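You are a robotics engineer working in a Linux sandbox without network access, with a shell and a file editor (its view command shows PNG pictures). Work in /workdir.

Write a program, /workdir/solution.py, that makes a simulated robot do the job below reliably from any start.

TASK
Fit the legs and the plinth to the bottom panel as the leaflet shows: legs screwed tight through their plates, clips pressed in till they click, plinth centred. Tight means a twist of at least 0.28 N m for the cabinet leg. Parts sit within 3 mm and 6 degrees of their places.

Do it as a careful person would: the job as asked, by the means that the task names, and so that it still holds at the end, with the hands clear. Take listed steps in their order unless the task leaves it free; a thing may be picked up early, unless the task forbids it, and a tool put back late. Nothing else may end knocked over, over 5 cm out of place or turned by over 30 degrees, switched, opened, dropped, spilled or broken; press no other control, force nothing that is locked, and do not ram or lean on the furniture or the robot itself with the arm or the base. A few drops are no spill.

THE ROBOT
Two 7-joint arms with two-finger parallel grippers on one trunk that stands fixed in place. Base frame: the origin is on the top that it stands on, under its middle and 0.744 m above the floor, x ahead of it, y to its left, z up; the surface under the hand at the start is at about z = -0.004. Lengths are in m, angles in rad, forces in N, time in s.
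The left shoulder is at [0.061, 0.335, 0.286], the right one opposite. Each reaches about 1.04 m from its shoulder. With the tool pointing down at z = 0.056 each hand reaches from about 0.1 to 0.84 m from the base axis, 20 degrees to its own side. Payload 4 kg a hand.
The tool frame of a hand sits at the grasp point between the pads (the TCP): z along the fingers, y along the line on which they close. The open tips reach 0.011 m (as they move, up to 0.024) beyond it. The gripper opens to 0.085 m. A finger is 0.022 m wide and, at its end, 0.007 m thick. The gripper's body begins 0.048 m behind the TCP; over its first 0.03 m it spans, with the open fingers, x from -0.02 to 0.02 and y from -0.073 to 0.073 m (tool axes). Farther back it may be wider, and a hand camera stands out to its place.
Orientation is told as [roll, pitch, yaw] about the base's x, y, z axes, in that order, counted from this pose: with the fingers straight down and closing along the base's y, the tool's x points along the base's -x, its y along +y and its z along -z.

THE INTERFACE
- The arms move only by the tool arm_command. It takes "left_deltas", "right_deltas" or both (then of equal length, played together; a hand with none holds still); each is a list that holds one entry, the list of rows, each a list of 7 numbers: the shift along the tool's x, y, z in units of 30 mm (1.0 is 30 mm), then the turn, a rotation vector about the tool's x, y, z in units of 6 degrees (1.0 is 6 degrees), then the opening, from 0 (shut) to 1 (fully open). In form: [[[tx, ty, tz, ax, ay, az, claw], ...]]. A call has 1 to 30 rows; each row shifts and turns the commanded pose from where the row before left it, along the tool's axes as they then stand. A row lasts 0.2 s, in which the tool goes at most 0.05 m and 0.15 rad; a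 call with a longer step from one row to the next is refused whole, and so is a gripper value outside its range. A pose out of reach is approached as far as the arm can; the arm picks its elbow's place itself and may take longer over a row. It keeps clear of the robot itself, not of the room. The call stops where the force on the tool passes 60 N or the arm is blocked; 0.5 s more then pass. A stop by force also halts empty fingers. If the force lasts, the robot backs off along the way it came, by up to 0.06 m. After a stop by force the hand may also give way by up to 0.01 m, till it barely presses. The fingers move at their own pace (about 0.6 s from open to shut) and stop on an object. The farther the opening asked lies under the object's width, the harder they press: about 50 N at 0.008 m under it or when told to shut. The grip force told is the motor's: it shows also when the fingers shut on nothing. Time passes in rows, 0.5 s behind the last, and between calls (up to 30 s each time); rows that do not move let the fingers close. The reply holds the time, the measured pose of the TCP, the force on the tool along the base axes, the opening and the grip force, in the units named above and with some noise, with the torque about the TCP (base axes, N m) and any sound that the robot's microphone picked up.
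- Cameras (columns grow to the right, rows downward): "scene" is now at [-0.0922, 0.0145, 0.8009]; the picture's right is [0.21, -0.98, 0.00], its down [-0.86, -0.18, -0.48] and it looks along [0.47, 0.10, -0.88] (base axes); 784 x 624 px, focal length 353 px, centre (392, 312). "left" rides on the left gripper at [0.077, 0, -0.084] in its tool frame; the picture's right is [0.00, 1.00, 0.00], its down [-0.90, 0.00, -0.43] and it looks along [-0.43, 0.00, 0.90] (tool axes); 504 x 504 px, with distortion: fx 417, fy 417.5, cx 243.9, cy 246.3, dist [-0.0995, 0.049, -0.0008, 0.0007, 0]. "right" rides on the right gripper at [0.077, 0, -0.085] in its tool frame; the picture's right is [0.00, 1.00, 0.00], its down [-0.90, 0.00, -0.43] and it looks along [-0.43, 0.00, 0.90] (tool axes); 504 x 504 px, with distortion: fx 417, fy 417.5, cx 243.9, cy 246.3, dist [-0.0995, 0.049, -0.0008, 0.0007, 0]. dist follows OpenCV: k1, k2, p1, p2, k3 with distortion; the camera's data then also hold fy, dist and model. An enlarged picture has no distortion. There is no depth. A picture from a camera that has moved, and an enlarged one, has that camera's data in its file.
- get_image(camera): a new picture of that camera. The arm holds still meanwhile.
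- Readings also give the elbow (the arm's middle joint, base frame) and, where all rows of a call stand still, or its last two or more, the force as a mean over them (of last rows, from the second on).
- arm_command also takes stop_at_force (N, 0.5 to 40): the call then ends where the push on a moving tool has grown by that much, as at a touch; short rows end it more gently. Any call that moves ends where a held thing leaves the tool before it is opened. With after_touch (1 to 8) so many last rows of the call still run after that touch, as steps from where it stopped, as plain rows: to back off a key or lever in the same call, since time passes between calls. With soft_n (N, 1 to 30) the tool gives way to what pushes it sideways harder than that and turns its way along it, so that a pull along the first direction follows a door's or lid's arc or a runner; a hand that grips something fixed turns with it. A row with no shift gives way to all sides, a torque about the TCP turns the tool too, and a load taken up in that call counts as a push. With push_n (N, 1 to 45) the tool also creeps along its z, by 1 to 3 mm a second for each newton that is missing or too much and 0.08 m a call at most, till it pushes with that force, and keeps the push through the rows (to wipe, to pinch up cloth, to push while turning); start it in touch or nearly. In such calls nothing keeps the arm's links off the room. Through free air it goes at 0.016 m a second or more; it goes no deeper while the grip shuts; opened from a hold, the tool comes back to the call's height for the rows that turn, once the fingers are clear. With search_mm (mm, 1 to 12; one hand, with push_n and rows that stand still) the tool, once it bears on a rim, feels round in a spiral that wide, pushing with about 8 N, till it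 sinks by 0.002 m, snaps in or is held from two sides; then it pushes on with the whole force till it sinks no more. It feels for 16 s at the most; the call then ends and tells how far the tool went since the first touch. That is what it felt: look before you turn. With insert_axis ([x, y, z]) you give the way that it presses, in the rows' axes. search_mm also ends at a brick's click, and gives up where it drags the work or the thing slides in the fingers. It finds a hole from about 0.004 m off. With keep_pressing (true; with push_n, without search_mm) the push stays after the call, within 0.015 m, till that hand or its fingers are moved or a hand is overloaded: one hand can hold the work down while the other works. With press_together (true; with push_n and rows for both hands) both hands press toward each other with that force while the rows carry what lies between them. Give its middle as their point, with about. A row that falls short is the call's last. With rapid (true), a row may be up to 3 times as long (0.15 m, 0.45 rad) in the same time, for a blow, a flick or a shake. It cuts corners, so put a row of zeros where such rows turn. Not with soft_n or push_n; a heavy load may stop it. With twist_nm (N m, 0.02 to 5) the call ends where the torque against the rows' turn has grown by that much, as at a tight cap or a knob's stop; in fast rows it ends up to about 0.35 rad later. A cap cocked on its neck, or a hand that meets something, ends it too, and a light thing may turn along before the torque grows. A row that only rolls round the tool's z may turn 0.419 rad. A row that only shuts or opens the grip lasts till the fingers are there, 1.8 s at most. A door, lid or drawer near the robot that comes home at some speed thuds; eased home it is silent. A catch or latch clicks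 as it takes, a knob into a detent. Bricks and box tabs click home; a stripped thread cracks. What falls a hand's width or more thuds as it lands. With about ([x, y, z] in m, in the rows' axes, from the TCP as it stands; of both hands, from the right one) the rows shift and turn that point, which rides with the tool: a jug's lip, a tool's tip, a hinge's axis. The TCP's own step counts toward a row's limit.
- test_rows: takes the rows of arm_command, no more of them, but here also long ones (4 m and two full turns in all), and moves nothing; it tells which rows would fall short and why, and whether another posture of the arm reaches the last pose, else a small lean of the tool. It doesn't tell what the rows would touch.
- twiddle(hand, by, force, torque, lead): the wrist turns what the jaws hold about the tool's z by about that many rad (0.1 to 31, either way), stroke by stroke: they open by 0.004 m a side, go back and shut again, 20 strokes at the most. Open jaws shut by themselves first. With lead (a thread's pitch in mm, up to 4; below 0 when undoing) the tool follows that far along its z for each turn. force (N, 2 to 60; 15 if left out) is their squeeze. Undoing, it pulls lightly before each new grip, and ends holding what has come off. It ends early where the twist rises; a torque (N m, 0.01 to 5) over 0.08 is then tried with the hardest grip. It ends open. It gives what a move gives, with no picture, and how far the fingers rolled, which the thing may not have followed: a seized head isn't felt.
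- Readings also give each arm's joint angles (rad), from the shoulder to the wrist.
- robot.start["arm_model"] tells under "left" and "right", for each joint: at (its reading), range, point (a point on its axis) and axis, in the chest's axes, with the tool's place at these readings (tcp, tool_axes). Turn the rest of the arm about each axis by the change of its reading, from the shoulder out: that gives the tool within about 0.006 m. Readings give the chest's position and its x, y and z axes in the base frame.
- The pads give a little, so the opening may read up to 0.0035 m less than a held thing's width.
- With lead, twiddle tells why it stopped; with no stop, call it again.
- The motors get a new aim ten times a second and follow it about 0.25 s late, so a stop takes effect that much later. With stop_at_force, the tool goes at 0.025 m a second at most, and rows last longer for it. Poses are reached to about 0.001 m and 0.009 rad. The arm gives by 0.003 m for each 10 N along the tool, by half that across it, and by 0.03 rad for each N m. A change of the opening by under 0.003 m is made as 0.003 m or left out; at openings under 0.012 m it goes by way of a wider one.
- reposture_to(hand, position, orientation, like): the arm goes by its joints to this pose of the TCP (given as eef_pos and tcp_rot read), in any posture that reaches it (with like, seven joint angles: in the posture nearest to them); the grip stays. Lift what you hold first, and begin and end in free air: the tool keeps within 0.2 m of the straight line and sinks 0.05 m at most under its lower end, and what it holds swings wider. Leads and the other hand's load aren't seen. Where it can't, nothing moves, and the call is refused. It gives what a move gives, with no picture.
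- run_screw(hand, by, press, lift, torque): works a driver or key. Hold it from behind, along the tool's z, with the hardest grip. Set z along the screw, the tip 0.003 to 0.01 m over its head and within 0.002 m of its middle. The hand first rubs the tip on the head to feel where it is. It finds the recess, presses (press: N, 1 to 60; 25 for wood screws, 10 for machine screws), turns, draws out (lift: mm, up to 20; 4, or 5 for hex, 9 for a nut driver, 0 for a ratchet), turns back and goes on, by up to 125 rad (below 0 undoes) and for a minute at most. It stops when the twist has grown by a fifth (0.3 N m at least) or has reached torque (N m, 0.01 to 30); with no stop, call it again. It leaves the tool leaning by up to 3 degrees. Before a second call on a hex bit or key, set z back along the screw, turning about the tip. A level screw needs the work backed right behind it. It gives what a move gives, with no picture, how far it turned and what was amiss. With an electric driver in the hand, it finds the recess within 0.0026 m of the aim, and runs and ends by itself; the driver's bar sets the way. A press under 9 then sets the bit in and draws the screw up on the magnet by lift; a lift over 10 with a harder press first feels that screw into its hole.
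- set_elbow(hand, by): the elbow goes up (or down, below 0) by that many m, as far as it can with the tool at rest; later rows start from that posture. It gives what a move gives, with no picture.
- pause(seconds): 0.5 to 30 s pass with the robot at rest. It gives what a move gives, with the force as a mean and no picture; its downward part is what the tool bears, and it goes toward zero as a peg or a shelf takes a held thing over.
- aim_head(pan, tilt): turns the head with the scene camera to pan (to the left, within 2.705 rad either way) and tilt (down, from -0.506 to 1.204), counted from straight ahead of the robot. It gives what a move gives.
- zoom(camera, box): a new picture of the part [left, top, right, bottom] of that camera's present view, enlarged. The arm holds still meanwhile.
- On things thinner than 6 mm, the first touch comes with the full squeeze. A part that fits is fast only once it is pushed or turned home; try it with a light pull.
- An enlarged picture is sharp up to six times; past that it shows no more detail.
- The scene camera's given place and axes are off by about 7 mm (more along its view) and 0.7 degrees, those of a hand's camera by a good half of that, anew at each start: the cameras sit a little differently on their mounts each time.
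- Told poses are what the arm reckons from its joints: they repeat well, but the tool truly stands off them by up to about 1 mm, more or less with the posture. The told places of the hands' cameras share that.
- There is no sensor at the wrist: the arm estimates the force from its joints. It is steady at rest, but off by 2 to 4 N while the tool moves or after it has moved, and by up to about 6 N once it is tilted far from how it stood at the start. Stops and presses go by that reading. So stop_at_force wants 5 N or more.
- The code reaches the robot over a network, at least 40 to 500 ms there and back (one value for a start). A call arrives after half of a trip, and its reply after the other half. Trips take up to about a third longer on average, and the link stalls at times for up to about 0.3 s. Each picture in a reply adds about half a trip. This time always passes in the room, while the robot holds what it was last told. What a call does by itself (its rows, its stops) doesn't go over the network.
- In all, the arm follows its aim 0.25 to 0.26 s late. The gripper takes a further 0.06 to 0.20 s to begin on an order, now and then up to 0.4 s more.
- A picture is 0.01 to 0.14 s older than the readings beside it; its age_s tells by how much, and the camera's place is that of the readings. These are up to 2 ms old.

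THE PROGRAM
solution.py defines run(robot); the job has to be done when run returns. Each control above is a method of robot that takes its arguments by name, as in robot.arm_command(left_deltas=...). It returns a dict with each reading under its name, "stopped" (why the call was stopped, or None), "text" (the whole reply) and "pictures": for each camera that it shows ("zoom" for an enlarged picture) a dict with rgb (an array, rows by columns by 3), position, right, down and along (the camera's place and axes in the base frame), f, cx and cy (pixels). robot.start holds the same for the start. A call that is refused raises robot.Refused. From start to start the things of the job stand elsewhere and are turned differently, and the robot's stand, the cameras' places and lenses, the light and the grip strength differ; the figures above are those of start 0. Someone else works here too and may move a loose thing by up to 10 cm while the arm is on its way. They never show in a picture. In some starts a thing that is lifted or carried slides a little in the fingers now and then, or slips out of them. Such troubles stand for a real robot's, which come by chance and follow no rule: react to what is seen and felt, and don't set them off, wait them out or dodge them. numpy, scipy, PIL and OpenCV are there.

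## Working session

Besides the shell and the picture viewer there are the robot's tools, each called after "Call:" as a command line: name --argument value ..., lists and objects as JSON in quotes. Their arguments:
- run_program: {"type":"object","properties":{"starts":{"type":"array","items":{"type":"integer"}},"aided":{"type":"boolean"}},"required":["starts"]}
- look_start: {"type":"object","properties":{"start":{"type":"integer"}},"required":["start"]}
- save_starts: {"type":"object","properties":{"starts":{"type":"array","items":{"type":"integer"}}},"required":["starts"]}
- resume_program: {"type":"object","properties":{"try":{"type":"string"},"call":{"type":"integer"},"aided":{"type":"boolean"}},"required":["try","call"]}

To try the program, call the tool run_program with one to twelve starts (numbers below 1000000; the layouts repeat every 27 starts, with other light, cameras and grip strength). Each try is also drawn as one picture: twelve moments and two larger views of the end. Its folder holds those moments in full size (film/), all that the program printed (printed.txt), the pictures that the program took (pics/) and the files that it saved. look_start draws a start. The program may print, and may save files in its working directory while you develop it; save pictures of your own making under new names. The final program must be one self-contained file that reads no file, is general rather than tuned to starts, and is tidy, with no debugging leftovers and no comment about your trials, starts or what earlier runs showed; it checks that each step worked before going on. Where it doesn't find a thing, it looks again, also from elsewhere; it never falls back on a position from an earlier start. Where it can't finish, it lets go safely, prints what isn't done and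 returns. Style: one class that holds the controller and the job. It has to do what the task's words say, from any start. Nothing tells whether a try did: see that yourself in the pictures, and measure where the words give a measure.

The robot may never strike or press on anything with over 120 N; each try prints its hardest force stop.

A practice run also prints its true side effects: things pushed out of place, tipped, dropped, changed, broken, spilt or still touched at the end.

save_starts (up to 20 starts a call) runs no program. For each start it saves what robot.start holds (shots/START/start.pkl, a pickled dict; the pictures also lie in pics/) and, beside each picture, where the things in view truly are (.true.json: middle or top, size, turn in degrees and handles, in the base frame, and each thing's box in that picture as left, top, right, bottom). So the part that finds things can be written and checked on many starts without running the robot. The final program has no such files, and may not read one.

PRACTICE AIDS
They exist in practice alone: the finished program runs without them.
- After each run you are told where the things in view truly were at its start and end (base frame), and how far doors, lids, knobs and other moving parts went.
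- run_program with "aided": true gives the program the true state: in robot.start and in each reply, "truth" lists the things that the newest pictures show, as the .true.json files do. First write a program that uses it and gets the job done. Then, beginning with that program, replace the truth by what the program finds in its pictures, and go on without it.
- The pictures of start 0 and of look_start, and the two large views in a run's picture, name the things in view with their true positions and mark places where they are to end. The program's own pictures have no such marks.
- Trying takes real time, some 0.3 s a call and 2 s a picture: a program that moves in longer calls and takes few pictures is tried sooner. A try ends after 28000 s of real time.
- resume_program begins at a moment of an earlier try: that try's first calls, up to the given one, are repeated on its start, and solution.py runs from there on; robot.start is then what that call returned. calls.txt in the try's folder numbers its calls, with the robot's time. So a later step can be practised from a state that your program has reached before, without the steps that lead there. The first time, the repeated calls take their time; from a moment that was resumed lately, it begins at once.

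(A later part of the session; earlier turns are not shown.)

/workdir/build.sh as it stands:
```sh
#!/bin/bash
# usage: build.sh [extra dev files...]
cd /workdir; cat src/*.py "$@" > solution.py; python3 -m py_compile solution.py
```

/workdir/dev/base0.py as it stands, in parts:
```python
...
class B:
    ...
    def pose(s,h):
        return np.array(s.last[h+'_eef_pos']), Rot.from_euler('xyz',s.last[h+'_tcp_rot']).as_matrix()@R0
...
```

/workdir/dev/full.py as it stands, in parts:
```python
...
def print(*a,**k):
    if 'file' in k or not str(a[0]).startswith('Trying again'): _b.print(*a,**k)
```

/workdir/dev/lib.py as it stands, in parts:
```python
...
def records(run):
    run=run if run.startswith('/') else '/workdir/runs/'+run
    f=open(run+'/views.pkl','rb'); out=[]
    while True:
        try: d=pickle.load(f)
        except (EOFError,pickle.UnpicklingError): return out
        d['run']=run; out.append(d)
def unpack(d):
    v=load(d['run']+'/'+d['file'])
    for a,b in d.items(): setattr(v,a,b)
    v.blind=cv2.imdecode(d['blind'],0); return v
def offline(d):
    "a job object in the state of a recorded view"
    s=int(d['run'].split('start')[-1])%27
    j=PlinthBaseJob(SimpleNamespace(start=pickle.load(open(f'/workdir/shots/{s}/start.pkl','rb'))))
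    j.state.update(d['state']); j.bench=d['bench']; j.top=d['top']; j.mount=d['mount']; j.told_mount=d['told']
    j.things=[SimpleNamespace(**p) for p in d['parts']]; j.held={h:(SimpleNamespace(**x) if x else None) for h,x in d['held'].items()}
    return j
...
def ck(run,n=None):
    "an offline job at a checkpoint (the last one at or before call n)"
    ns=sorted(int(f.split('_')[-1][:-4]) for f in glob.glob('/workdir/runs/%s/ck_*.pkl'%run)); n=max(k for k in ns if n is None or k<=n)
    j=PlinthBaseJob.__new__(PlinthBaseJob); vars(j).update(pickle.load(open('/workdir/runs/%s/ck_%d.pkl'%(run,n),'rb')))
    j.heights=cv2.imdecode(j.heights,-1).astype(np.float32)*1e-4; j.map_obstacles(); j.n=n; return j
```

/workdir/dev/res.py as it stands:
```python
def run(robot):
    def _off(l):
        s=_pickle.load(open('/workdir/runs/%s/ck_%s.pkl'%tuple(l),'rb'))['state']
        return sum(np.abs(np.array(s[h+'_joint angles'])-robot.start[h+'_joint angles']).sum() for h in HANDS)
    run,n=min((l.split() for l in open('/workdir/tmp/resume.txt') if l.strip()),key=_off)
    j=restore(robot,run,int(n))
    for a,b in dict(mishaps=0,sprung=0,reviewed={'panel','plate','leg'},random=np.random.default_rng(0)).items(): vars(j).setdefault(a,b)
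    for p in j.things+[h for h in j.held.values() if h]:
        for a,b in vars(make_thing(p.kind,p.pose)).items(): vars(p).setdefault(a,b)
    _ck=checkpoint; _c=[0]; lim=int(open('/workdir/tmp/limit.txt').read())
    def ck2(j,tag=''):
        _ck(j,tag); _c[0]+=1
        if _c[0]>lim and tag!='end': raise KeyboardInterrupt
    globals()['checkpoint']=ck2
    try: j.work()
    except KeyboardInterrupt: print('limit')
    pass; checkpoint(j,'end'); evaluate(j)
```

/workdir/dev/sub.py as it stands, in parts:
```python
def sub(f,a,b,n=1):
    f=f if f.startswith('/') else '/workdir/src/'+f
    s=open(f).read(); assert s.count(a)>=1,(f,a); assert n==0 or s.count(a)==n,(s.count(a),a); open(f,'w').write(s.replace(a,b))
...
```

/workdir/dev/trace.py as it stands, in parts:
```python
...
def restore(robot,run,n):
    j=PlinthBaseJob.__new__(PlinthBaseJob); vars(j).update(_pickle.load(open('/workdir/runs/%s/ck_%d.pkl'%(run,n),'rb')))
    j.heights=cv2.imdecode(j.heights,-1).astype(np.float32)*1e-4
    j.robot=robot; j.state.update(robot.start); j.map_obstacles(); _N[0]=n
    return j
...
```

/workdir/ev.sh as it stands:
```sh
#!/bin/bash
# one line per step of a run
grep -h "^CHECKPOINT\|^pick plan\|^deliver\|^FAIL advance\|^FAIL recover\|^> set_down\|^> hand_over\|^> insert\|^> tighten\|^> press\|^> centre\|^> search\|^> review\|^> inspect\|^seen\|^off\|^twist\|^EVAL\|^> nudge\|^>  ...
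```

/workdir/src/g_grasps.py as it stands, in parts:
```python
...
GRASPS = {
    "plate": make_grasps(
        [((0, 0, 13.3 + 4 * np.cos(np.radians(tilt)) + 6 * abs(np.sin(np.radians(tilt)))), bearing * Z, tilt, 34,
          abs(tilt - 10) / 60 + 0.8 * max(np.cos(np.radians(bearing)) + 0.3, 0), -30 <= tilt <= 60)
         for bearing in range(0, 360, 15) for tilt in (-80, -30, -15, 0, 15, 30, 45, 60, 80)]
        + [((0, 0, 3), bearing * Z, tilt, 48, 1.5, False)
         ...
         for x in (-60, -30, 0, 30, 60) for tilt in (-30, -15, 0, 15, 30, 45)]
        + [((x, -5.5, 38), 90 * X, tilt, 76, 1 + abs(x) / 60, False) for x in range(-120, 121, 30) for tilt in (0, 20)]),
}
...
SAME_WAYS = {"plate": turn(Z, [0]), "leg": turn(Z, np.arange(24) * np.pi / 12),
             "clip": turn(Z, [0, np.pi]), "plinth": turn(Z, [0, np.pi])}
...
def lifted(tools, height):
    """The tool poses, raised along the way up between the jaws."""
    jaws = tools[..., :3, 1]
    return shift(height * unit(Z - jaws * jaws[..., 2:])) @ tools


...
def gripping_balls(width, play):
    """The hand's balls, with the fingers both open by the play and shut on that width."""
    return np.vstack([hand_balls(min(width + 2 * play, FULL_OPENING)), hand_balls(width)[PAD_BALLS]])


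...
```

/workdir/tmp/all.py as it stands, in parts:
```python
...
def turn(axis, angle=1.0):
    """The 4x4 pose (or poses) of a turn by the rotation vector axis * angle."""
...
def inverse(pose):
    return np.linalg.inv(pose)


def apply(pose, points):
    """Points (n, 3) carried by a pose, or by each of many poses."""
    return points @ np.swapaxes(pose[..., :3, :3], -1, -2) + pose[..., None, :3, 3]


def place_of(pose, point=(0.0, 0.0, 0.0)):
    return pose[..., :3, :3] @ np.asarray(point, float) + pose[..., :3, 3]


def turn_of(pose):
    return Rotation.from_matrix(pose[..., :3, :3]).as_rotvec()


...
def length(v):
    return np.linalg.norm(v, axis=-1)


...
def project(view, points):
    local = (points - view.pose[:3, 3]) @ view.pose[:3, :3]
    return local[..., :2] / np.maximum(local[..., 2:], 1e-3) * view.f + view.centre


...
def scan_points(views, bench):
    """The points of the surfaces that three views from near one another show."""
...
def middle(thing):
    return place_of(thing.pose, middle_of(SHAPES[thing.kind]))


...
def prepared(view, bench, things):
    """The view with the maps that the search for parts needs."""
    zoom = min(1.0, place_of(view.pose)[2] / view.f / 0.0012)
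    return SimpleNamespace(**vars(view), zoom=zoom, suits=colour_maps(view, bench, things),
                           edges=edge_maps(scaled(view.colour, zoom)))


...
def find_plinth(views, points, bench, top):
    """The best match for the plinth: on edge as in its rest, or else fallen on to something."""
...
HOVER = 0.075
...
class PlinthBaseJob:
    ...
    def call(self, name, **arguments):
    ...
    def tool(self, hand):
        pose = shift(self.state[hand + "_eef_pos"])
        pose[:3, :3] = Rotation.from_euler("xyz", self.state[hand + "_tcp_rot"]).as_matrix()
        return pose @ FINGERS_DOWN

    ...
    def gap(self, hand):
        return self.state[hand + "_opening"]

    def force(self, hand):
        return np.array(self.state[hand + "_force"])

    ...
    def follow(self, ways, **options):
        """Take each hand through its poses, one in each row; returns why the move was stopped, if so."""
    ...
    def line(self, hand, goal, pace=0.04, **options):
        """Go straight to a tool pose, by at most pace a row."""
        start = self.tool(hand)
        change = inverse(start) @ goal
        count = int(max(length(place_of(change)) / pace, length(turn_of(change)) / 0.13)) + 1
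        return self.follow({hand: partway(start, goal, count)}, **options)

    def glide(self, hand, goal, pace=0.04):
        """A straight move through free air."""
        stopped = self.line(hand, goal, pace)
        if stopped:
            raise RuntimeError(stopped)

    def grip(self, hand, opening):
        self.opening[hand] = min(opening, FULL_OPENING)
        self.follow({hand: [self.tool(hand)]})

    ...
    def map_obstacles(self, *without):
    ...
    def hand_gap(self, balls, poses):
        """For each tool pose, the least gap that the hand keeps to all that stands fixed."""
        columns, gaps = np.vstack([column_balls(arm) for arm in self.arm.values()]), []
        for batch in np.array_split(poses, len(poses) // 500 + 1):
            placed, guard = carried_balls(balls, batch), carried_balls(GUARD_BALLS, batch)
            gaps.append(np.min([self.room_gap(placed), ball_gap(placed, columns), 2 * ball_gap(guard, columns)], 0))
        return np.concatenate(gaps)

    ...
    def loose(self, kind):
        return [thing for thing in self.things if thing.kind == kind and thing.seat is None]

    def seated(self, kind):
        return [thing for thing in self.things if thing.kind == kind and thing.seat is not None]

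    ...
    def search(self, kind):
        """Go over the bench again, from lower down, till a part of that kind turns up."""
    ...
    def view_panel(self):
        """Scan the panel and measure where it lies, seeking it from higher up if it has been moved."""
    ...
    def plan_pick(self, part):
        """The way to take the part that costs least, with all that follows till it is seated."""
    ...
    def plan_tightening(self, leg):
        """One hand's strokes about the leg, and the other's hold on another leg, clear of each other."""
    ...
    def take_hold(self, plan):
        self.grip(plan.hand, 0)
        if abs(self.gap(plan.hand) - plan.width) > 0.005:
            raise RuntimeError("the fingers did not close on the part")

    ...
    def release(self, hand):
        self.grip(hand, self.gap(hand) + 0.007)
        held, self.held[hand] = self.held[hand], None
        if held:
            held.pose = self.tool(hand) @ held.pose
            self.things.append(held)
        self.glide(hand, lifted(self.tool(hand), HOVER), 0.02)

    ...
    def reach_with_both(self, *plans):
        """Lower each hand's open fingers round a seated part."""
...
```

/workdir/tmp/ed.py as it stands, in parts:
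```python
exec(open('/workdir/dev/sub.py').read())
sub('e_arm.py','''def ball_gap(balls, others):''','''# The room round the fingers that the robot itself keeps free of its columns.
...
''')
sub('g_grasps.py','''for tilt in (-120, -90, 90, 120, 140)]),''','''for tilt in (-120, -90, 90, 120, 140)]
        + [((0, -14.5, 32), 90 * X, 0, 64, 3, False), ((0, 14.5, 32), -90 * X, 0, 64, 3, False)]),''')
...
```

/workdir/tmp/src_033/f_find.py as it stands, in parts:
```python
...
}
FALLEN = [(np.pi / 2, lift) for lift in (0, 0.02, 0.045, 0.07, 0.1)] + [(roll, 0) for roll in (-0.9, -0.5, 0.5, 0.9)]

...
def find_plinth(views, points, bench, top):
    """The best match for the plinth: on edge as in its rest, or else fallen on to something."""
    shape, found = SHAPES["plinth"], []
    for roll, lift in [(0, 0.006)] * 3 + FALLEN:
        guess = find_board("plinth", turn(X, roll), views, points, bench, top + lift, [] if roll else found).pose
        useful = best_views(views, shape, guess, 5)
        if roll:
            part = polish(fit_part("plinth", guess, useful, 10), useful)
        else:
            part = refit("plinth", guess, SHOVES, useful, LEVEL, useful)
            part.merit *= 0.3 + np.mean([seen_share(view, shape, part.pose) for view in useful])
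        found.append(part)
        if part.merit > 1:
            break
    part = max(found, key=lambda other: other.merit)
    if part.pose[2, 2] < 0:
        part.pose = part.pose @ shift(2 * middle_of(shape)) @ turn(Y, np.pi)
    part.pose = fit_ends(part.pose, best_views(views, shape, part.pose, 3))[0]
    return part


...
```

View /workdir/tmp/a.png

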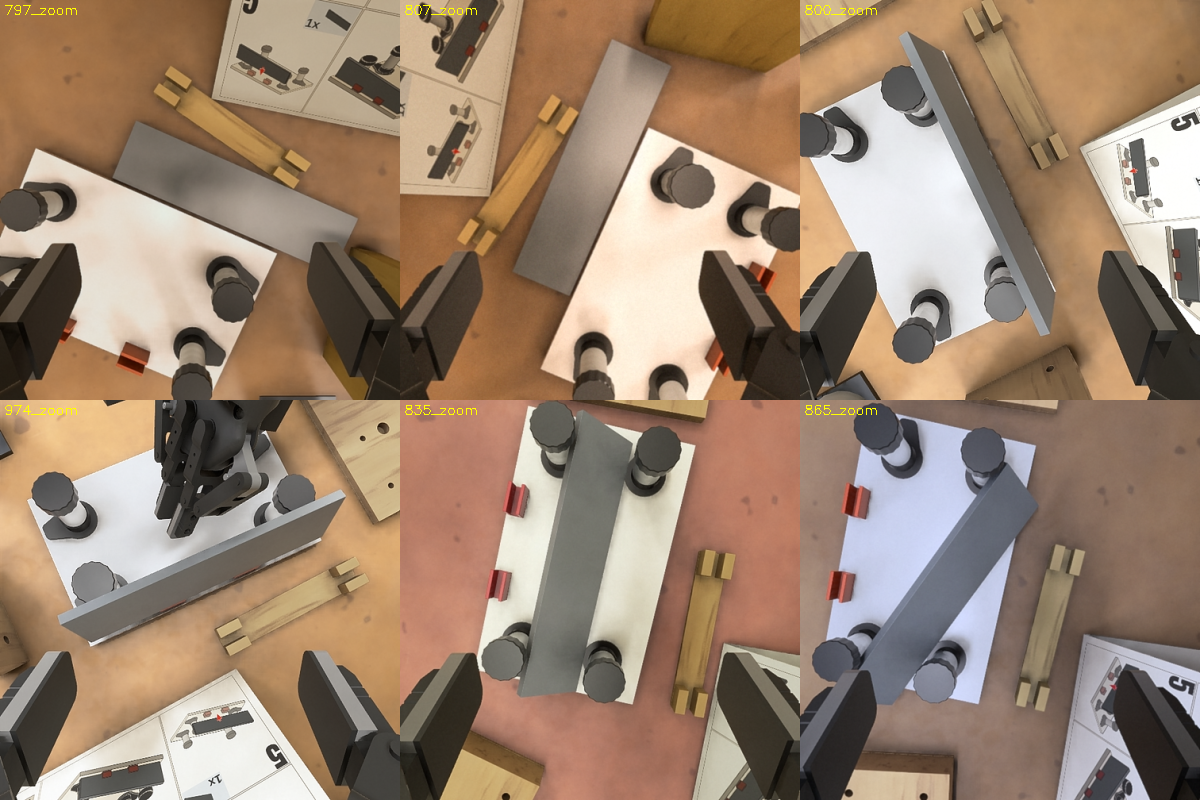

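```bash
cd /workdir && cat > dev/t61.py <<'EOF'
exec(open('dev/lib.py').read())
for drop in ('rest','leg holder','panel'):
    j=ck('033_start70',755); p=j.loose('plinth')[0]; j.things=[t for t in j.things if t.kind!=drop]; print(drop)
    try: j.plan_pick(p)
    except RuntimeError as e: print(e, np.round(p.ahead.held[:,30:],1))
EOF
export OMP_NUM_THREADS=1; python3 dev/t61.py
cat > dev/t62.py <<'EOF'
# fallen plinth finder
exec(open('dev/lib.py').read())
V={'old':FALLEN,'new':[(np.pi / 2, lift) for lift in (0, 0.02, 0.045, 0.07, 0.1)] + [(side*roll, lift) for side in (-1,1) for roll,lift in ((0.9,0),(0.5,0),(0.7,0.016),(0.4,0.016),(0.1,0.018),(0.1,0.038))]}
FALLEN=V[sys.argv[1]]
for run in ('033_start72','033_start79','033_start65'):
    R=records(run); k=[i for i,d in enumerate(R) if any(h and h['kind']=='plinth' for h in d['held'].values())][0]
    R=[d for d in R[k:] if d['why']=='scan' and not any(d['held'].values())]; out=[]
    for i in range(0,len(R)-2,3):
        T=[t for t in R[i]['truth'] if t['name']=='plinth board']; v=[unpack(d) for d in R[i:i+3]]
        if not T or length(project(v[0],np.array(T[0]['centre']))-v[0].centre)>90 or any(p['kind']=='plinth' and p['seat'] is not None for p in R[i]['parts']): continue
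        j=offline(R[i]); t=time.time()
        p=find_plinth([prepared(x,j.bench,j.things) for x in v],scan_points(v,j.bench),j.bench,j.top)
        print(sys.argv[1],run,R[i]['n'],'%.2f %.2f'%(p.share,p.merit),np.round((middle(p)-T[0]['centre'])*1e3),'tilt %.0f'%np.degrees(np.arccos(p.pose[2,2])),'t%.0f'%(time.time()-t),flush=True)
EOF
python3 dev/t62.py old > tmp/o1 & python3 dev/t62.py new > tmp/o2; wait; paste tmp/o1 tmp/o2
```

```text
rest
no way to take the plinth to a seat [[7.6 7.6 7.6 7.6 7.6 7.6 8.7 8.8 8.7 8.6 8.7 7.6 7.6 7.6 7.6 7.6 7.6 7.6]
 [7.9 7.9 7.9 7.9 7.9 7.9 7.9 7.9 8.5 7.9 7.9 7.9 7.9 7.9 7.9 7.9 7.9 7.9]]
leg holder
no way to take the plinth to a seat [[7.6 7.6 7.6 7.6 7.6 7.6 8.7 8.8 8.7 8.6 8.7 7.6 7.6 7.6 7.6 7.6 7.6 7.6]
 [7.9 7.9 7.9 7.9 7.9 7.9 7.9 7.9 8.5 7.9 7.9 7.9 7.9 7.9 7.9 7.9 7.9 7.9]]
panel
no way to take the plinth to a seat [[7.6 7.6 7.6 7.6 7.6 7.6 8.7 8.8 8.7 8.6 8.7 7.6 7.6 7.6 7.6 7.6 7.6 7.6]
 [7.9 7.9 7.9 7.9 7.9 7.9 7.9 7.9 8.5 7.9 7.9 7.9 7.9 7.9 7.9 7.9 7.9 7.9]]
old 033_start72 193 0.41 0.51 [-58.   3. -14.] tilt 76 t11	new 033_start72 193 0.81 1.06 [-0.  1. -0.] tilt 16 t12
old 033_start72 196 0.50 0.59 [ 122. -168.  -33.] tilt 11 t11	new 033_start72 196 0.79 1.04 [-1.  1. -0.] tilt 16 t11
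old 033_start72 214 0.44 0.89 [-10.   2.  -1.] tilt 0 t12	new 033_start72 214 0.44 0.89 [-10.   2.  -1.] tilt 0 t21
old 033_start72 217 0.55 0.82 [ 123. -169.  -32.] tilt 12 t10	new 033_start72 217 0.76 1.00 [-0.  1.  0.] tilt 16 t19
old 033_start72 262 0.59 0.81 [ 144. -171.  -88.] tilt 53 t11	new 033_start72 262 0.59 0.81 [ 144. -171.  -88.] tilt 53 t20
old 033_start72 272 0.43 0.67 [-11.   0.  -5.] tilt 0 t12	new 033_start72 272 0.68 0.92 [ 1.  0. -1.] tilt 19 t21
old 033_start79 197 0.73 0.83 [-0. -1. -0.] tilt 49 t11	new 033_start79 197 0.73 0.83 [-0. -1. -0.] tilt 49 t21
old 033_start65 210 0.80 0.89 [-1.  0. -1.] tilt 39 t10	new 033_start65 210 0.80 0.89 [-1.  0. -1.] tilt 39 t19
old 033_start65 215 0.71 0.85 [-1. -0. -2.] tilt 43 t14	new 033_start65 215 0.71 0.85 [-1. -0. -2.] tilt 43 t23
```

```bash
cd /workdir && cat > /tmp/e.py <<'EOF'
exec(open('dev/sub.py').read())
sub('f_find.py','''FALLEN = [(np.pi / 2, lift) for lift in (0, 0.02, 0.045, 0.07, 0.1)] + [(roll, 0) for roll in (-0.9, -0.5, 0.5, 0.9)]''',
'''FALLEN = ([(np.pi / 2, lift) for lift in (0, 0.02, 0.045, 0.07, 0.1)]
          + [(side * roll, lift) for roll, lift in ((0.1, 0.018), (0.4, 0.016), (0.7, 0.016), (0.5, 0), (0.9, 0), (0.1, 0.038))
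             for side in (-1, 1)])''')
sub('f_find.py','''        found.append(part)
        if part.merit > 1:''','''        part.merit *= apply(part.pose, shape.corners)[:, 2].min() > top - 0.015
        found.append(part)
        if part.merit > 1:''')
EOF
grep -c "side \* roll" src/f_find.py || python3 /tmp/e.py; sed -n 10,22p src/f_find.py; grep -n "def finger_reach" -A48 src/*.py | cut -d- -f3- ; cat > dev/t61.py <<'EOF'
exec(open('dev/lib.py').read())
for drop in (('rest','leg holder','panel','leg','plate'),('rest','leg holder'),()):
    j=ck('033_start70',755); p=j.loose('plinth')[0]; j.things=[t for t in j.things if t.kind not in drop]; j.map_obstacles(p); print(drop,j.top)
    G=GRASPS['plinth']; tools=(p.pose@SAME_WAYS['plinth'][:,None]@G.pose[30:]).reshape(-1,4,4); tools=tools[tools[:,2,2]<0]
    print(np.round(j.hand_gap(gripping_balls(0.076,0.0025),tools)*1e3,1))
EOF
export OMP_NUM_THREADS=1; python3 dev/t61.py
```

```text
0
SLIPS = np.vstack([shift(grid(0.0061, 0, 0.0061, step=0.003)), turn(Y, [-0.5, -0.3, -0.12, 0.12, 0.3, 0.5])])
SLIDES = np.vstack([*shift(grid(0.0101, 0, 0.0101, step=0.005))[:, None] @ turn(Y, [-0.25, 0, 0.25]),
                    shift(0.012 * Z) @ turn(Y, np.arange(-1.8, 1.9, 0.15)) @ shift(-0.012 * Z)])
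SPINS = turn(Z, [-0.3, -0.16, -0.07, 0.07, 0.16, 0.3])
RESTING = {
    "plate": [turn(X, 0), turn(X, 0.44), turn(X, -0.44), turn(Y, -0.44), turn(X, np.pi), turn(X, 2.03), turn(X, -2.03)],
    "leg": [turn(Y, 1.45), turn(Y, 1.75), turn(Y, 0), turn(Y, np.pi)],
    "clip": [turn(X, np.pi / 2), turn(Y, np.pi / 2), turn(X, np.pi), turn(X, 0), turn(X, 1.9), turn(X, 0.8)],
}
FALLEN = ([(np.pi / 2, lift) for lift in (0, 0.02, 0.045, 0.07, 0.1)]
          + [(side * roll, lift) for roll, lift in ((0.1, 0.018), (0.4, 0.016), (0.7, 0.016), (0.5, 0), (0.9, 0), (0.1, 0.038))
             for side in (-1, 1)])

src/b_shapes.py:117:def finger_reach(opening):
    """How far the finger tips stand beyond the TCP: the pads swing on links of 57 mm."""
    return np.sqrt(0.0572 ** 2 - (opening / 2 - 0.0053) ** 2) - 0.0326


def finger_blocks(opening):
    """Corners of blocks in the tool's frame that hold the fingers, as far as the hand's camera sees them."""
    y, z = opening * 500, finger_reach(opening) * 1e3
    blocks = [block((-11.3, 11.3), (y - 0.4, y + 7), (z - 38, z)), block((-8, 8), (y + 5, y + 15), (z - 45, z - 9)),
              np.vstack([block((-20, 20), (y - 0.5, y + 22), (z - 50, z - 37)), block((-20, 20), (5, 70), (-75,))])]
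    return [corners * [1, side, 1] * 1e-3 for corners in blocks for side in (-1, 1)]
('rest', 'leg holder', 'panel', 'leg', 'plate') 0.0002821102814033992
[  2.3 -15.    0.5 -16.9  -1.4 -18.8  -3.2 -20.6  -5.1 -22.5  -6.9 -24.3  -8.8 -26.2 -10.7 -28.  -12.5 -29.9]
('rest', 'leg holder') 0.0002821102814033992
[ -4.  -15.   -4.  -16.9  -4.  -18.8  -4.  -20.6 -16.  -22.5 -16.  -24.3  -8.8 -26.2 -10.7 -28.  -12.5 -29.9]
() 0.0002821102814033992
[ -7.5 -15.   -7.5 -16.9  -7.5 -18.8  -7.5 -20.6 -16.  -22.5 -16.  -24.3  -8.8 -26.2 -10.7 -28.  -12.5 -42. ]
```

```bash
cd /workdir && cat > /tmp/e.py <<'EOF'
exec(open('dev/sub.py').read())
sub('g_grasps.py','''        + [((x, -5.5, 38), 90 * X, tilt, 76, 1 + abs(x) / 60, False) for x in range(-120, 121, 30) for tilt in (0, 20)]),''',
'''        + [((x, -out - tilt / 8, 38), 90 * X, tilt, 76, out / 3 + abs(x) / 60, False)
           for x in range(-120, 121, 30) for tilt in (0, 20) for out in (6, 9)]),''')
EOF
python3 /tmp/e.py; cat > dev/t61.py <<'EOF'
exec(open('dev/lib.py').read())
for n in (745,755,761,799):
    j=ck('033_start70',n); j.mishaps=1; p=j.loose('plinth')[0]
    try: j.plan_pick(p)
    except RuntimeError as e: print(e)
EOF
export OMP_NUM_THREADS=1; python3 dev/t61.py; echo "033_start70 738" > tmp/resume.txt; echo 20 > tmp/limit.txt; ./build.sh dev/trace.py dev/res.py; sed -n '736,741p' runs/033_start70/calls.txt | cut -c1-100
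```

```text
no way to take the plinth to a seat
736 1432.4 s arm_command
737 1433.7 s arm_command
738 1434.5 s arm_command
739 1438.5 s reposture_to
740 1440.0 s arm_command
741 1440.1 s zoomTraceback (most recent call last):
  File "/workdir/dev/t61.py", line 4, in <module>
    try: j.plan_pick(p)
         ~~~~~~~~~~~^^^
  File "/workdir/tmp/all.py", line 1761, in plan_pick
    log('pick plan', *plan.note)
    ^^^
NameError: name 'log' is not defined
```

Call:
resume_program --try "033_start70" --call 738 --aided true

```text
start 70: the program ran to its end; ended at 1702 s after 158 calls; force stops 0; side effects: none; picture: runs/034_start70/film.png
truly, at the start (base frame, m): bottom panel middle [0.293, -0.108, 0.007], turned -107.0 degrees; leg plate middle [0.513, 0.185, 0.013], turned -92.0 degrees; leg plate middle [0.247, 0.144, 0.013], turned -116.0 degrees; leg plate middle [0.388, 0.357, 0.013], turned -168.0 degrees; leg plate middle [0.377, 0.138, 0.019], turned -101.0 degrees; plinth board middle [0.445, -0.228, 0.043], turned -111.0 degrees; cabinet leg middle [0.303, -0.615, 0.016], turned -148.0 degrees; cabinet leg middle [0.03, -0.484, 0.016], turned 87.0 degrees; cabinet leg middle [0.354, -0.447, 0.016], turned 176.0 degrees; cabinet leg middle [0.275, -0.299, 0.019], turned -66.0 degrees; plinth clip middle [0.186, 0.212, 0.008], turned -6.0 degrees; plinth clip middle [0.256, 0.299, 0.008], turned 33.0 degrees; leaflet middle [0.554, -0.442, 0.131], turned -101.0 degrees; leg holder middle [0.239, -0.4, 0.074], turned 73.0 degrees; plate holder middle [0.383, 0.171, 0.006], turned -101.0 degrees; plinth rest middle [0.445, -0.228, 0.012], turned -111.0 degrees
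truly, at the end (base frame, m): bottom panel middle [0.293, -0.125, 0.007], turned -113.0 degrees; leg plate middle [0.2, -0.219, 0.021], turned -112.0 degrees; leg plate middle [0.385, -0.032, 0.021], turned 68.0 degrees; leg plate middle [0.292, -0.257, 0.021], turned -112.0 degrees; leg plate middle [0.293, 0.007, 0.021], turned 67.0 degrees; plinth board middle [0.211, -0.092, 0.057], turned 67.0 degrees; cabinet leg middle [0.289, -0.003, 0.051], turned -114.0 degrees; cabinet leg middle [0.382, -0.041, 0.051], turned -156.0 degrees; cabinet leg middle [0.296, -0.248, 0.051], turned 126.0 degrees; cabinet leg middle [0.204, -0.21, 0.051], turned -160.0 degrees; plinth clip middle [0.192, -0.138, 0.023], turned 68.0 degrees; plinth clip middle [0.231, -0.045, 0.023], turned -113.0 degrees; leg holder middle [0.239, -0.4, 0.074], turned 73.0 degrees; plinth rest middle [0.464, -0.242, 0.012], turned -124.0 degrees; plate holder middle [0.383, 0.171, 0.006], turned -101.0 degrees
Trying again: no way to take the plinth to a seat
Trying again: no way to take the plinth to a seat
Trying again: no way to take the plinth to a seat
Trying again: reposture_to was refused: it found no way there; nothing moved
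All parts are fitted.
EVAL  plate xy1.8 z0 leg xy1.8 z0 clip xy1.4 z0 plinth xy1.7 z0
```

```bash
cd /workdir && ./ev.sh 034_start70 | cut -c1-140; grep -h "^twist" runs/03[123]_*/trace.txt | awk '{printf "%.2f ", $NF}' | tr ' ' '\n' | sort | uniq -c; awk '/^> tighten/{n++} n==1' runs/032_start63/trace.txt | grep "twist_nm\|^stroke" | tail -8 | sed -E 's/real [^ ]* //' | cut -c1-230; python3 - <<'EOF'
import re,glob
for f in sorted(glob.glob('/workdir/runs/03[123]_*/trace.txt')):
    out=[]
    for blk in open(f).read().split('> tighten')[1:]:
        L=[l for l in blk.split('CHECKPOINT')[0].split('\n') if 'twist_nm' in l]
        T=[float(re.search(r'T \[([^]]*)\]',l).group(1).split(',')[2]) for l in L[-2:]]
        S=[float(l.split()[1]) for l in blk.split('CHECKPOINT')[0].split('\n') if l.startswith('stroke')]
        out.append('%s@%.1f'%('/'.join('%.2f'%t for t in T),S[-1] if S else -1))
    print(f.split('/')[3],*out)
EOF
```

```text
#738 plinth @0.439,-0.191 0.95/1.33 !! no way to take the plinth to a seat
745 plinth @0.412,-0.263 0.95/1.33 !! no way to take the plinth to a seat
751 plinth @0.413,-0.262 0.94/1.31 !! no way to take the plinth to a seat
757 plinth @0.414,-0.262 0.91/1.28 pick r 6.8/12.9
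772 plinth [inf 71 10] hand_over !! reposture_to was refused: it found no way there; nothing 
780 plinth [inf 73 11] hand_over
793 plinth insert (-2.2 -2.7 -4.3)
814 plinth review
821 plinth centre
838 plinth review
845 plinth centre
863 plinth review
870 plinth centre
886 plinth review
893 plinth centre
893 end EVAL  plate xy1.8 z0 leg xy1.8 z0 clip xy1.4 z0 plinth xy1.7
     36 0.22
     45 0.25
stroke 14.431085778711843 0 [ 0.  -0.6 -0.7] [0.1 0.9 3.4] [2.  0.2 1. ]
   #390 t=660.2(+4.1) arm_comma l p [0.3473, 0.0129, 0.1054] F [-1.4, 0.4, 5.0] T [-0.03, 0.08, 0.11] w 0.0413 49.1 {'twist_nm': 0.48}  
stroke 16.829265041394557 0 [ 0.3 -1.3  0.4] [-1.4  0.4  5. ] [1.9 0.1 0.9]
   #395 t=675.0(+6.6) arm_comma l p [0.3471, 0.0139, 0.1045] F [0.8, -1.4, 1.6] T [0.34, 0.22, 0.07] w 0.0416 49.9 {'twist_nm': 0.48}  
   #396 t=678.1(+3.1) arm_comma l p [0.3469, 0.0138, 0.1044] F [0.2, -0.2, 0.6] T [0.37, -0.52, 0.4] w 0.0416 49.5 {'twist_nm': 0.48} STOP stopped in row 12 (left hand): the torque grew by the amount asked; the commanded pose is n
stroke 18.876438363174284 1 [-0.1 -0.4 -0.6] [ 0.2 -0.2  0.6] [2.4 0.4 1. ]
   #400 t=686.0(+1.7) arm_comma l p [0.347, 0.0141, 0.1044] F [0.1, 1.4, 0.6] T [-0.19, -0.77, 0.17] w 0.042 49.9 {'twist_nm': 0.48} STOP stopped in row 4 (left hand): the torque grew by the amount asked; the commanded pose is now
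stroke 18.930434036379467 2 [ 0.  -0.1 -0.6] [0.1 1.4 0.6] [ 1.2 -0.2  2. ]
031_start27 -0.34/0.01@18.9 0.02/-0.37@19.0 0.16/0.34@19.0 0.05/-0.71@19.0
031_start30 -0.30/-0.13@19.1 -0.23/-0.06@19.1 -0.54/-0.37@19.2 -0.22/-0.22@19.0
031_start34 -0.11/-0.40@19.1 0.23/-0.20@19.1 -0.15/-0.34@19.0 0.51/0.39@18.8
031_start36 0.04/0.56@19.0 @-1.0
031_start49 0.23/-0.50@19.0 0.08/0.58@19.0 -0.14/-0.21@19.0 -0.22/-0.12@19.1
031_start50 -0.26/0.13@19.3 -0.37/-0.22@19.2 -0.31/-0.11@19.3 -0.48/-0.31@19.4
031_start51 -0.47/0.45@19.0 0.04/0.06@19.0 0.15/-0.05@19.0 -0.57/0.14@19.1
031_start53 0.00/0.10@19.1 -0.28/-0.22@19.0 -0.17/-0.45@19.0 -0.09/0.20@18.9
032_start28 -0.15/-0.39@19.0 -0.35/-0.49@19.4 0.12/0.13@19.2 -0.31/-0.61@19.1
032_start29 0.39/0.39@19.1 -0.42/-0.03@19.0 -0.39/-0.07@19.0 -0.42/0.38@19.1
032_start33 -0.34/-0.41@18.9 -0.20/-0.11@18.9 -0.24/0.12@19.1 -0.01/-0.04@19.0
032_start35 -0.15/-0.26@19.2 -0.43/0.24@19.1 -0.18/-0.41@19.0 -0.40/-0.03@18.9
032_start39 0.17/-0.48@19.1 -0.03/-0.24@19.0 -0.17/-0.29@19.2 -0.18/-0.08@19.1
032_start52
032_start63 0.40/0.17@18.9 0.19/-0.26@19.0 0.33/0.39@18.9 -0.14/0.09@19.7
033_start64 -0.47/0.12@18.9 -0.61/-0.12@19.1 -0.25/0.00@18.9 0.33/-0.06@18.9
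033_start65 0.04/0.40@19.0 0.15/-0.07@18.9 0.27/0.08@18.9 -0.10/-0.05@19.1
033_start67 -0.34/-0.22@19.1 -0.35/-0.01@18.9 -0.24/-0.05@19.1 -0.19/-0.21@18.9
033_start69 0.02/0.46@19.0 -0.47/-0.65@19.2 -0.52/0.54@19.2 -0.47/-0.24@19.1
033_start70 0.40/0.11@19.0 0.23/-0.06@19.0 0.31/0.20@19.2 -0.26/-0.04@19.1
033_start72 -0.01/-0.19@19.0 0.05/0.10@18.9 -0.12/0.06@18.9 0.02/-0.24@19.0
033_start79 -0.10/-0.09@19.0 0.13/-0.48@18.9 -0.46/-0.71@19.1 -0.52/-0.24@18.9
```

```bash
cd /workdir && grep -h "^stroke" runs/03[123]_*/trace.txt | awk '$2<17.5{n++; if($3>0)f++} END{print n,f}'; cat > dev/e40.py <<'EOF'
def run(robot):
    j=restore(robot,'033_start70',738); j.mishaps=0; j.view_panel()
    for leg in j.seated('leg'):
        stroke,hold=j.plan_tightening(leg); h=stroke.hand
        j.reach_with_both(stroke,hold); j.take_hold(hold); start=j.tool(h); out=[]
        for lim in (0.2,0.28,0.35,0.45,0.55,0.7,0.9,1.2):
            j.take_hold(stroke); t=j.tool(h)
            s=j.follow({h:[t@inverse(stroke.grasp)@turn(Z,a)@stroke.grasp for a in np.arange(1,31)*0.006]},twist_nm=lim)
            out.append('%.2f:%s%.3f'%(lim,'held' if s else 'GAVE',turn_of(j.tool(h)@inverse(t))[2]))
            j.grip(h,stroke.width+0.014); j.glide(h,start)
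            if not s: break
        print(*out)
        j.glide(h,lifted(j.tool(h),HOVER)); j.release(hold.hand)
EOF
./build.sh dev/trace.py dev/e40.py
```

```text
576 1
```

Call:
resume_program --try "033_start70" --call 738 --aided true

```text
start 70: the program ran to its end; ended at 1654 s after 117 calls; force stops 0; side effects: none; picture: runs/035_start70/film.png
truly, at the start (base frame, m): bottom panel middle [0.293, -0.108, 0.007], turned -107.0 degrees; leg plate middle [0.513, 0.185, 0.013], turned -92.0 degrees; leg plate middle [0.247, 0.144, 0.013], turned -116.0 degrees; leg plate middle [0.388, 0.357, 0.013], turned -168.0 degrees; leg plate middle [0.377, 0.138, 0.019], turned -101.0 degrees; plinth board middle [0.445, -0.228, 0.043], turned -111.0 degrees; cabinet leg middle [0.303, -0.615, 0.016], turned -148.0 degrees; cabinet leg middle [0.03, -0.484, 0.016], turned 87.0 degrees; cabinet leg middle [0.354, -0.447, 0.016], turned 176.0 degrees; cabinet leg middle [0.275, -0.299, 0.019], turned -66.0 degrees; plinth clip middle [0.186, 0.212, 0.008], turned -6.0 degrees; plinth clip middle [0.256, 0.299, 0.008], turned 33.0 degrees; leaflet middle [0.554, -0.442, 0.131], turned -101.0 degrees; leg holder middle [0.239, -0.4, 0.074], turned 73.0 degrees; plate holder middle [0.383, 0.171, 0.006], turned -101.0 degrees; plinth rest middle [0.445, -0.228, 0.012], turned -111.0 degrees
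truly, at the end (base frame, m): bottom panel middle [0.286, -0.111, 0.007], turned -113.0 degrees; leg plate middle [0.194, -0.204, 0.021], turned -112.0 degrees; leg plate middle [0.379, -0.018, 0.021], turned 68.0 degrees; leg plate middle [0.285, -0.243, 0.021], turned -112.0 degrees; leg plate middle [0.287, 0.021, 0.021], turned 67.0 degrees; plinth board middle [0.381, -0.248, 0.004], turned -113.0 degrees; cabinet leg middle [0.283, 0.012, 0.051], turned -104.0 degrees; cabinet leg middle [0.376, -0.027, 0.051], turned -143.0 degrees; cabinet leg middle [0.289, -0.234, 0.051], turned 135.0 degrees; cabinet leg middle [0.197, -0.195, 0.051], turned -151.0 degrees; plinth clip middle [0.186, -0.123, 0.023], turned 67.0 degrees; plinth clip middle [0.224, -0.031, 0.023], turned -113.0 degrees; leg holder middle [0.239, -0.4, 0.074], turned 73.0 degrees; plinth rest middle [0.464, -0.242, 0.012], turned -124.0 degrees; plate holder middle [0.383, 0.171, 0.006], turned -101.0 degrees; leaflet middle [0.555, -0.443, 0.131], turned -101.0 degrees
0.20:held0.012 0.28:held0.046 0.35:GAVE0.176
0.20:GAVE0.172
0.20:GAVE0.177
0.20:held0.009 0.28:GAVE0.172
```

```bash
cd /workdir && grep -l "twist_nm\|twiddle" dev/e*.py; grep -l "twiddle\|crack" runs/0[01]*/printed.txt runs/*/trace.txt runs/*/calls.txt 2>/dev/null | head; for f in $(grep -l "twiddle" runs/0[01]*/calls.txt); do d=$(dirname $f); echo $d; grep -h -i "twid\|twist\|torque" $d/printed.txt $d/trace.txt 2>/dev/null | cut -c1-330 | tail -12; done | head -50
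```

```text
dev/e40.py
dev/e5.py
dev/e6.py
runs/014_start2/trace.txt
runs/015_start2/trace.txt
runs/016_start2/trace.txt
runs/014_start2/calls.txt
runs/015_start2/calls.txt
runs/016_start2/calls.txt
runs/014_start2
   #200 t=386.6(+12.3) real 379(+27.0) twiddle l p [0.2504, -0.0426, 0.1069] F [-1.6, -0.9, -0.7] T [0.2, -0.35, 0.13] w 0.0612 0.2 {'by': 12, 'lead': 1.25, 'torque': 0.4} STOP the twist at the wrist rose to the torque asked for {'fingers rolled': 0.035, 'strokes': 2}
left_wrist_torque: [0.2, -0.35, 0.13]
right_wrist_torque: [0.03, 0.28, 0.09]
   #233 t=459.5(+25.2) real 433(+17.5) twiddle r p [0.3424, -0.0731, 0.0988] F [1.1, 1.1, 0.6] T [-0.28, 0.12, 0.18] w 0.0 35.6 {'by': 31, 'lead': 1.25, 'torque': 0.4} STOP the grip shut on nothing {'fingers rolled': 4.887, 'strokes': 2}
left_wrist_torque: [0.29, -0.19, 0.15]
right_wrist_torque: [-0.28, 0.12, 0.18]
   #235 t=461.7(+2.2) real 435(+1.2) twiddle r p [0.3424, -0.0731, 0.0988] F [1.2, 1.1, 0.8] T [-0.27, 0.14, 0.19] w 0.0 35.7 {'by': 31, 'lead': 1.25, 'torque': 0.4} STOP the jaws are shut, and hold nothing {'fingers rolled': 0.0, 'strokes': 0}
left_wrist_torque: [0.28, -0.19, 0.14]
right_wrist_torque: [-0.27, 0.14, 0.19]
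   #237 t=463.9(+2.2) real 437(+1.3) twiddle r p [0.3424, -0.0731, 0.0988] F [1.4, 1.3, 0.9] T [-0.3, 0.16, 0.19] w 0.0 34.7 {'by': 31, 'lead': 1.25, 'torque': 0.4} STOP the jaws are shut, and hold nothing {'fingers rolled': 0.0, 'strokes': 0}
left_wrist_torque: [0.3, -0.2, 0.15]
right_wrist_torque: [-0.3, 0.16, 0.19]
runs/015_start2
   #196 t=336.6(+64.7) real 154(+113.1) twiddle l p [0.2471, -0.041, 0.1067] F [-1.5, -1.6, 0.5] T [0.43, -0.38, 0.09] w 0.0616 0.0 {'by': 31, 'lead': 1.25}  {'fingers rolled': 16.406, 'strokes': 6}
left_wrist_torque: [0.43, -0.38, 0.09]
right_wrist_torque: [0.03, 0.27, 0.09]
runs/016_start2
   #199 t=375.2(+34.5) real 186(+66.6) twiddle l p [0.2466, -0.0422, 0.1062] F [-3.8, -0.7, -0.5] T [0.14, -0.81, 0.17] w 0.062 0.0 {'by': 31, 'lead': 1.25} STOP it turns too hard, or the strokes slip, at about 0.52 N m {'fingers rolled': 3.107, 'strokes': 5}
clock: 375.2 | left_eef_pos: [0.2466, -0.0422, 0.1062] | left_tcp_rot: [0.01, 0.002, 2.452] | left_force: [-3.8, -0.7, -0.5] | left_mean force: [-3.93, -0.77, -0.54] | left_wrist_torque: [0.14, -0.81, 0.17] | left_opening: 0.062 | left_grasp_force: 0.0 | left_joint angles: [1.669, 0.632, 0.846, 1.92
```

```bash
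cd /workdir && cat > dev/e41.py <<'EOF'
def run(robot):
    j=restore(robot,'033_start70',738); j.mishaps=0; j.view_panel()
    print([t for t in j.state['truth'] if t['name']=='cabinet leg'][0])
    F=open('curve.txt','w',buffering=1)
    for leg in j.seated('leg')[:2]:
        stroke,hold=j.plan_tightening(leg); h=stroke.hand; o=hold.hand
        j.reach_with_both(stroke,hold); j.take_hold(hold); start=j.tool(h); s2=j.tool(o); cmd=0
        arm=place_of(s2)-place_of(start)
        def say(tag):
            print(tag,'cmd %.3f roll %.4f Tz %.2f | hold Tz %.2f lever %.2f roll %.4f'%(cmd,-turn_of(j.tool(h)@inverse(start))[2],j.state[h+'_wrist_torque'][2],j.state[o+'_wrist_torque'][2],np.cross(arm,j.force(o))[2],-turn_of(j.tool(o)@inverse(s2))[2]),j.state.get('heard') or '',file=F)
        say('open'); j.take_hold(stroke); say('shut')
        for _ in range(2): j.call('pause',seconds=1); say('pause')
        for step in [0.005]*8+[-0.005]*22+[0.005]*24:
            j.follow({h:[j.tool(h)@inverse(stroke.grasp)@turn(Z,-step)@stroke.grasp]}); cmd+=step; say('step')
        j.grip(h,stroke.width+0.014); say('open')
        for step in [-0.005]*4+[0.005]*4+[-0.2,-0.2,0.2,0.2]:
            j.line(h,j.tool(h)@inverse(stroke.grasp)@turn(Z,-step)@stroke.grasp); cmd+=step; say('free')
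        j.glide(h,lifted(j.tool(h),HOVER)); j.release(hold.hand)
EOF
./build.sh dev/trace.py dev/e41.py
```

```text
(no output)
```

Call:
resume_program --try "033_start70" --call 738 --aided true

```text
start 70: the program ran to its end; ended at 1655 s after 196 calls; force stops 0; side effects: none; picture: runs/036_start70/film.png
truly, at the start (base frame, m): bottom panel middle [0.293, -0.108, 0.007], turned -107.0 degrees; leg plate middle [0.513, 0.185, 0.013], turned -92.0 degrees; leg plate middle [0.247, 0.144, 0.013], turned -116.0 degrees; leg plate middle [0.388, 0.357, 0.013], turned -168.0 degrees; leg plate middle [0.377, 0.138, 0.019], turned -101.0 degrees; plinth board middle [0.445, -0.228, 0.043], turned -111.0 degrees; cabinet leg middle [0.303, -0.615, 0.016], turned -148.0 degrees; cabinet leg middle [0.03, -0.484, 0.016], turned 87.0 degrees; cabinet leg middle [0.354, -0.447, 0.016], turned 176.0 degrees; cabinet leg middle [0.275, -0.299, 0.019], turned -66.0 degrees; plinth clip middle [0.186, 0.212, 0.008], turned -6.0 degrees; plinth clip middle [0.256, 0.299, 0.008], turned 33.0 degrees; leaflet middle [0.554, -0.442, 0.131], turned -101.0 degrees; leg holder middle [0.239, -0.4, 0.074], turned 73.0 degrees; plate holder middle [0.383, 0.171, 0.006], turned -101.0 degrees; plinth rest middle [0.445, -0.228, 0.012], turned -111.0 degrees
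truly, at the end (base frame, m): bottom panel middle [0.286, -0.111, 0.007], turned -115.0 degrees; leg plate middle [0.19, -0.201, 0.021], turned -114.0 degrees; leg plate middle [0.382, -0.022, 0.021], turned 66.0 degrees; leg plate middle [0.28, -0.243, 0.021], turned -114.0 degrees; leg plate middle [0.291, 0.021, 0.021], turned 65.0 degrees; plinth board middle [0.38, -0.248, 0.004], turned -114.0 degrees; cabinet leg middle [0.287, 0.011, 0.051], turned -116.0 degrees; cabinet leg middle [0.378, -0.03, 0.051], turned -159.0 degrees; cabinet leg middle [0.284, -0.234, 0.051], turned 124.0 degrees; cabinet leg middle [0.194, -0.192, 0.051], turned -169.0 degrees; plinth clip middle [0.185, -0.12, 0.023], turned 65.0 degrees; plinth clip middle [0.227, -0.029, 0.023], turned -115.0 degrees; leg holder middle [0.239, -0.4, 0.074], turned 73.0 degrees; plinth rest middle [0.464, -0.242, 0.012], turned -124.0 degrees; leaflet middle [0.555, -0.443, 0.131], turned -101.0 degrees; plate holder middle [0.383, 0.171, 0.006], turned -101.0 degrees
{'name': 'cabinet leg', 'centre': [0.285, 0.011, 0.051], 'size': [0.042, 0.042, 0.096], 'yaw': -115.0, 'tilt': 0, 'foot_top_z': [0.003, 0.099]}
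```

```bash
cd /workdir && cat > dev/plot.py <<'EOF'
import sys,cv2,numpy as np
L=[l.split() for l in open(sys.argv[1])]
D=np.array([[float(l[i]) for i in (2,4,6,10,12,14)] for l in L])
W=1300; im=np.full((700,W,3),255,np.uint8); x=np.linspace(40,W-10,len(D))
def pl(y,y0,k,c,name,n):
    cv2.polylines(im,[np.c_[x,y0-k*y].astype(np.int32)],False,c,1,cv2.LINE_AA); cv2.putText(im,name,(50+170*n,15),0,0.5,c,1)
for v in np.arange(-1,1.41,0.2): cv2.line(im,(40,int(490-200*v)),(W,int(490-200*v)),(225,)*3); cv2.putText(im,'%.1f'%v,(2,int(494-200*v)),0,0.4,(0,0,0))
for v in np.arange(-0.08,0.061,0.02): cv2.line(im,(40,int(100-1200*v)),(W,int(100-1200*v)),(225,)*3); cv2.putText(im,'%.2f'%v,(2,int(104-1200*v)),0,0.35,(0,0,0))
pl(D[:,0].clip(-.09,.07),100,1200,(0,0,0),'cmd',0); pl(D[:,1].clip(-.09,.07),100,1200,(255,0,0),'roll',1)
pl(D[:,2],490,200,(0,0,255),'Tz',2); pl((D[:,0]-D[:,1])/0.03,490,200,(0,150,0),'give/0.03',3); pl(-(D[:,3]+D[:,4]),490,200,(200,0,200),'holder total',4); pl(-(D[:,3]),490,200,(200,200,0),'holder Tz',5)
cv2.imwrite('/workdir/tmp/a.png',im)
EOF
python3 dev/plot.py runs/036_start70/curve.txt
```

```text
(no output)
```

View /workdir/tmp/a.png

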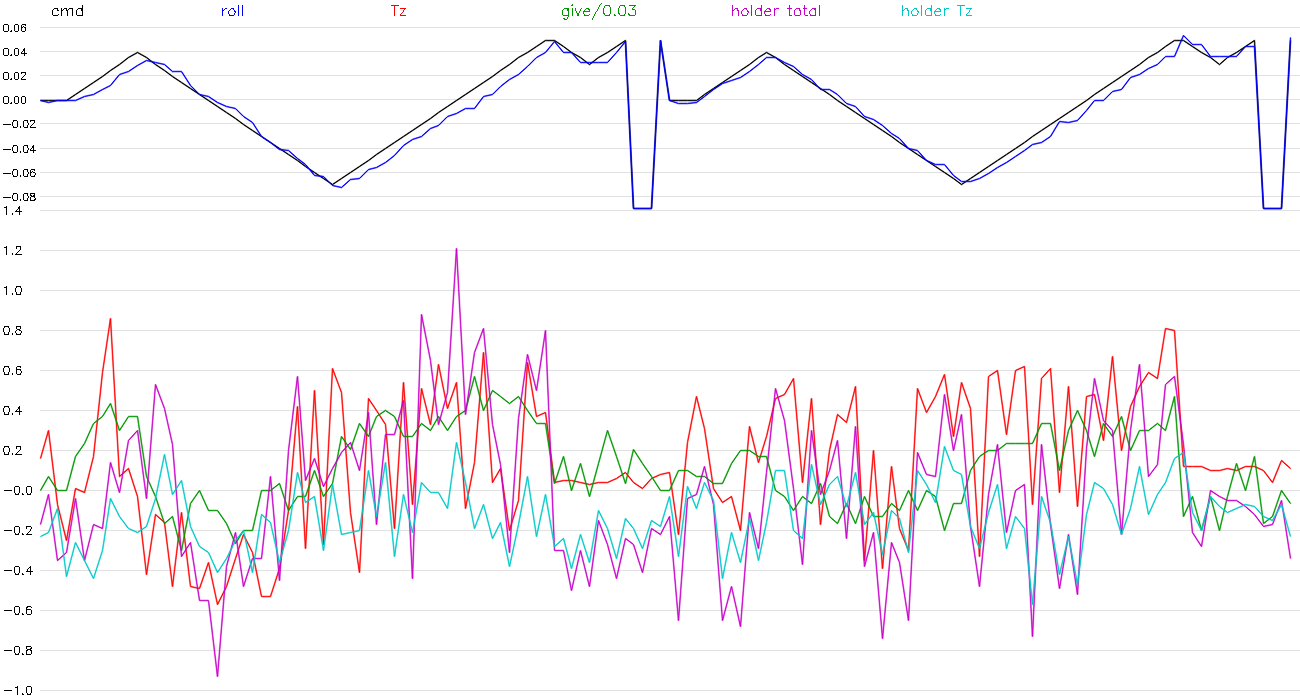

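```bash
cd /workdir && cat > dev/e42.py <<'EOF'
def run(robot):
    j=restore(robot,'033_start70',738); j.mishaps=0; j.view_panel()
    F=open('curve.txt','w',buffering=1)
    for k,leg in enumerate(j.seated('leg')[:3]):
        stroke,hold=j.plan_tightening(leg); h=stroke.hand; o=hold.hand
        j.reach_with_both(stroke,hold); j.take_hold(hold)
        def about(a): return j.tool(h)@inverse(stroke.grasp)@turn(Z,-a)@stroke.grasp
        j.glide(h,about(-stroke.arc)); start=j.tool(h); cmd=0
        def yaw():
            T=j.call('zoom',camera=h,box=[0,0,504,504])['truth']
            return min((t for t in T if t['name']=='cabinet leg'),key=lambda t:length(np.array(t['centre'])-middle(leg)),default={'yaw':0})['yaw']
        j.take_hold(stroke); y0=y=yaw(); n=0
        for i in range(int(2*stroke.arc/0.02)):
            j.follow({h:[about(0.02)]}); cmd+=0.02; heard=j.state.pop('heard',None)
            if i%10==9: y=yaw()
            print(k,'%.3f %.4f %.2f %.3f'%(cmd,-turn_of(j.tool(h)@inverse(start))[2],j.state[h+'_wrist_torque'][2],np.radians((y0-y+20)%360-20)),j.state[h+'_grasp_force'],j.gap(h),file=F)
            if heard: print(k,cmd,heard); n=max(n,1)
            n+=n>0
            if n>8: break
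        if k==0: print(j.call('pause',seconds=2)['text'][:420])
        j.grip(h,stroke.width+0.014); j.glide(h,about(stroke.arc-cmd))
        j.glide(h,lifted(j.tool(h),HOVER)); j.release(hold.hand); j.view_panel()
EOF
./build.sh dev/trace.py dev/e42.py; cat > dev/plot2.py <<'EOF'
import sys,cv2,numpy as np
D=np.loadtxt(sys.argv[1]); K=float(sys.argv[2]) if len(sys.argv)>2 else 180
W=1300; im=np.full((620,W,3),255,np.uint8); x=np.linspace(40,W-10,len(D))
def pl(y,c,name,n):
    cv2.polylines(im,[np.c_[x,520-K*y].astype(np.int32)],False,c,1,cv2.LINE_AA); cv2.putText(im,name,(50+170*n,15),0,0.5,c,1)
for v in np.arange(-0.4,4,0.2): cv2.line(im,(40,int(520-K*v)),(W,int(520-K*v)),(225,)*3); cv2.putText(im,'%.1f'%v,(2,int(524-K*v)),0,0.4,(0,0,0))
pl(D[:,1],(0,0,0),'cmd',0); pl(D[:,4],(255,0,0),'true turn',1); pl(D[:,3],(0,0,255),'Tz',2); pl((D[:,1]-D[:,2])/0.03,(0,150,0),'give/0.03',3)
cv2.imwrite('/workdir/tmp/a.png',im)
EOF
```

```text
(no output)
```

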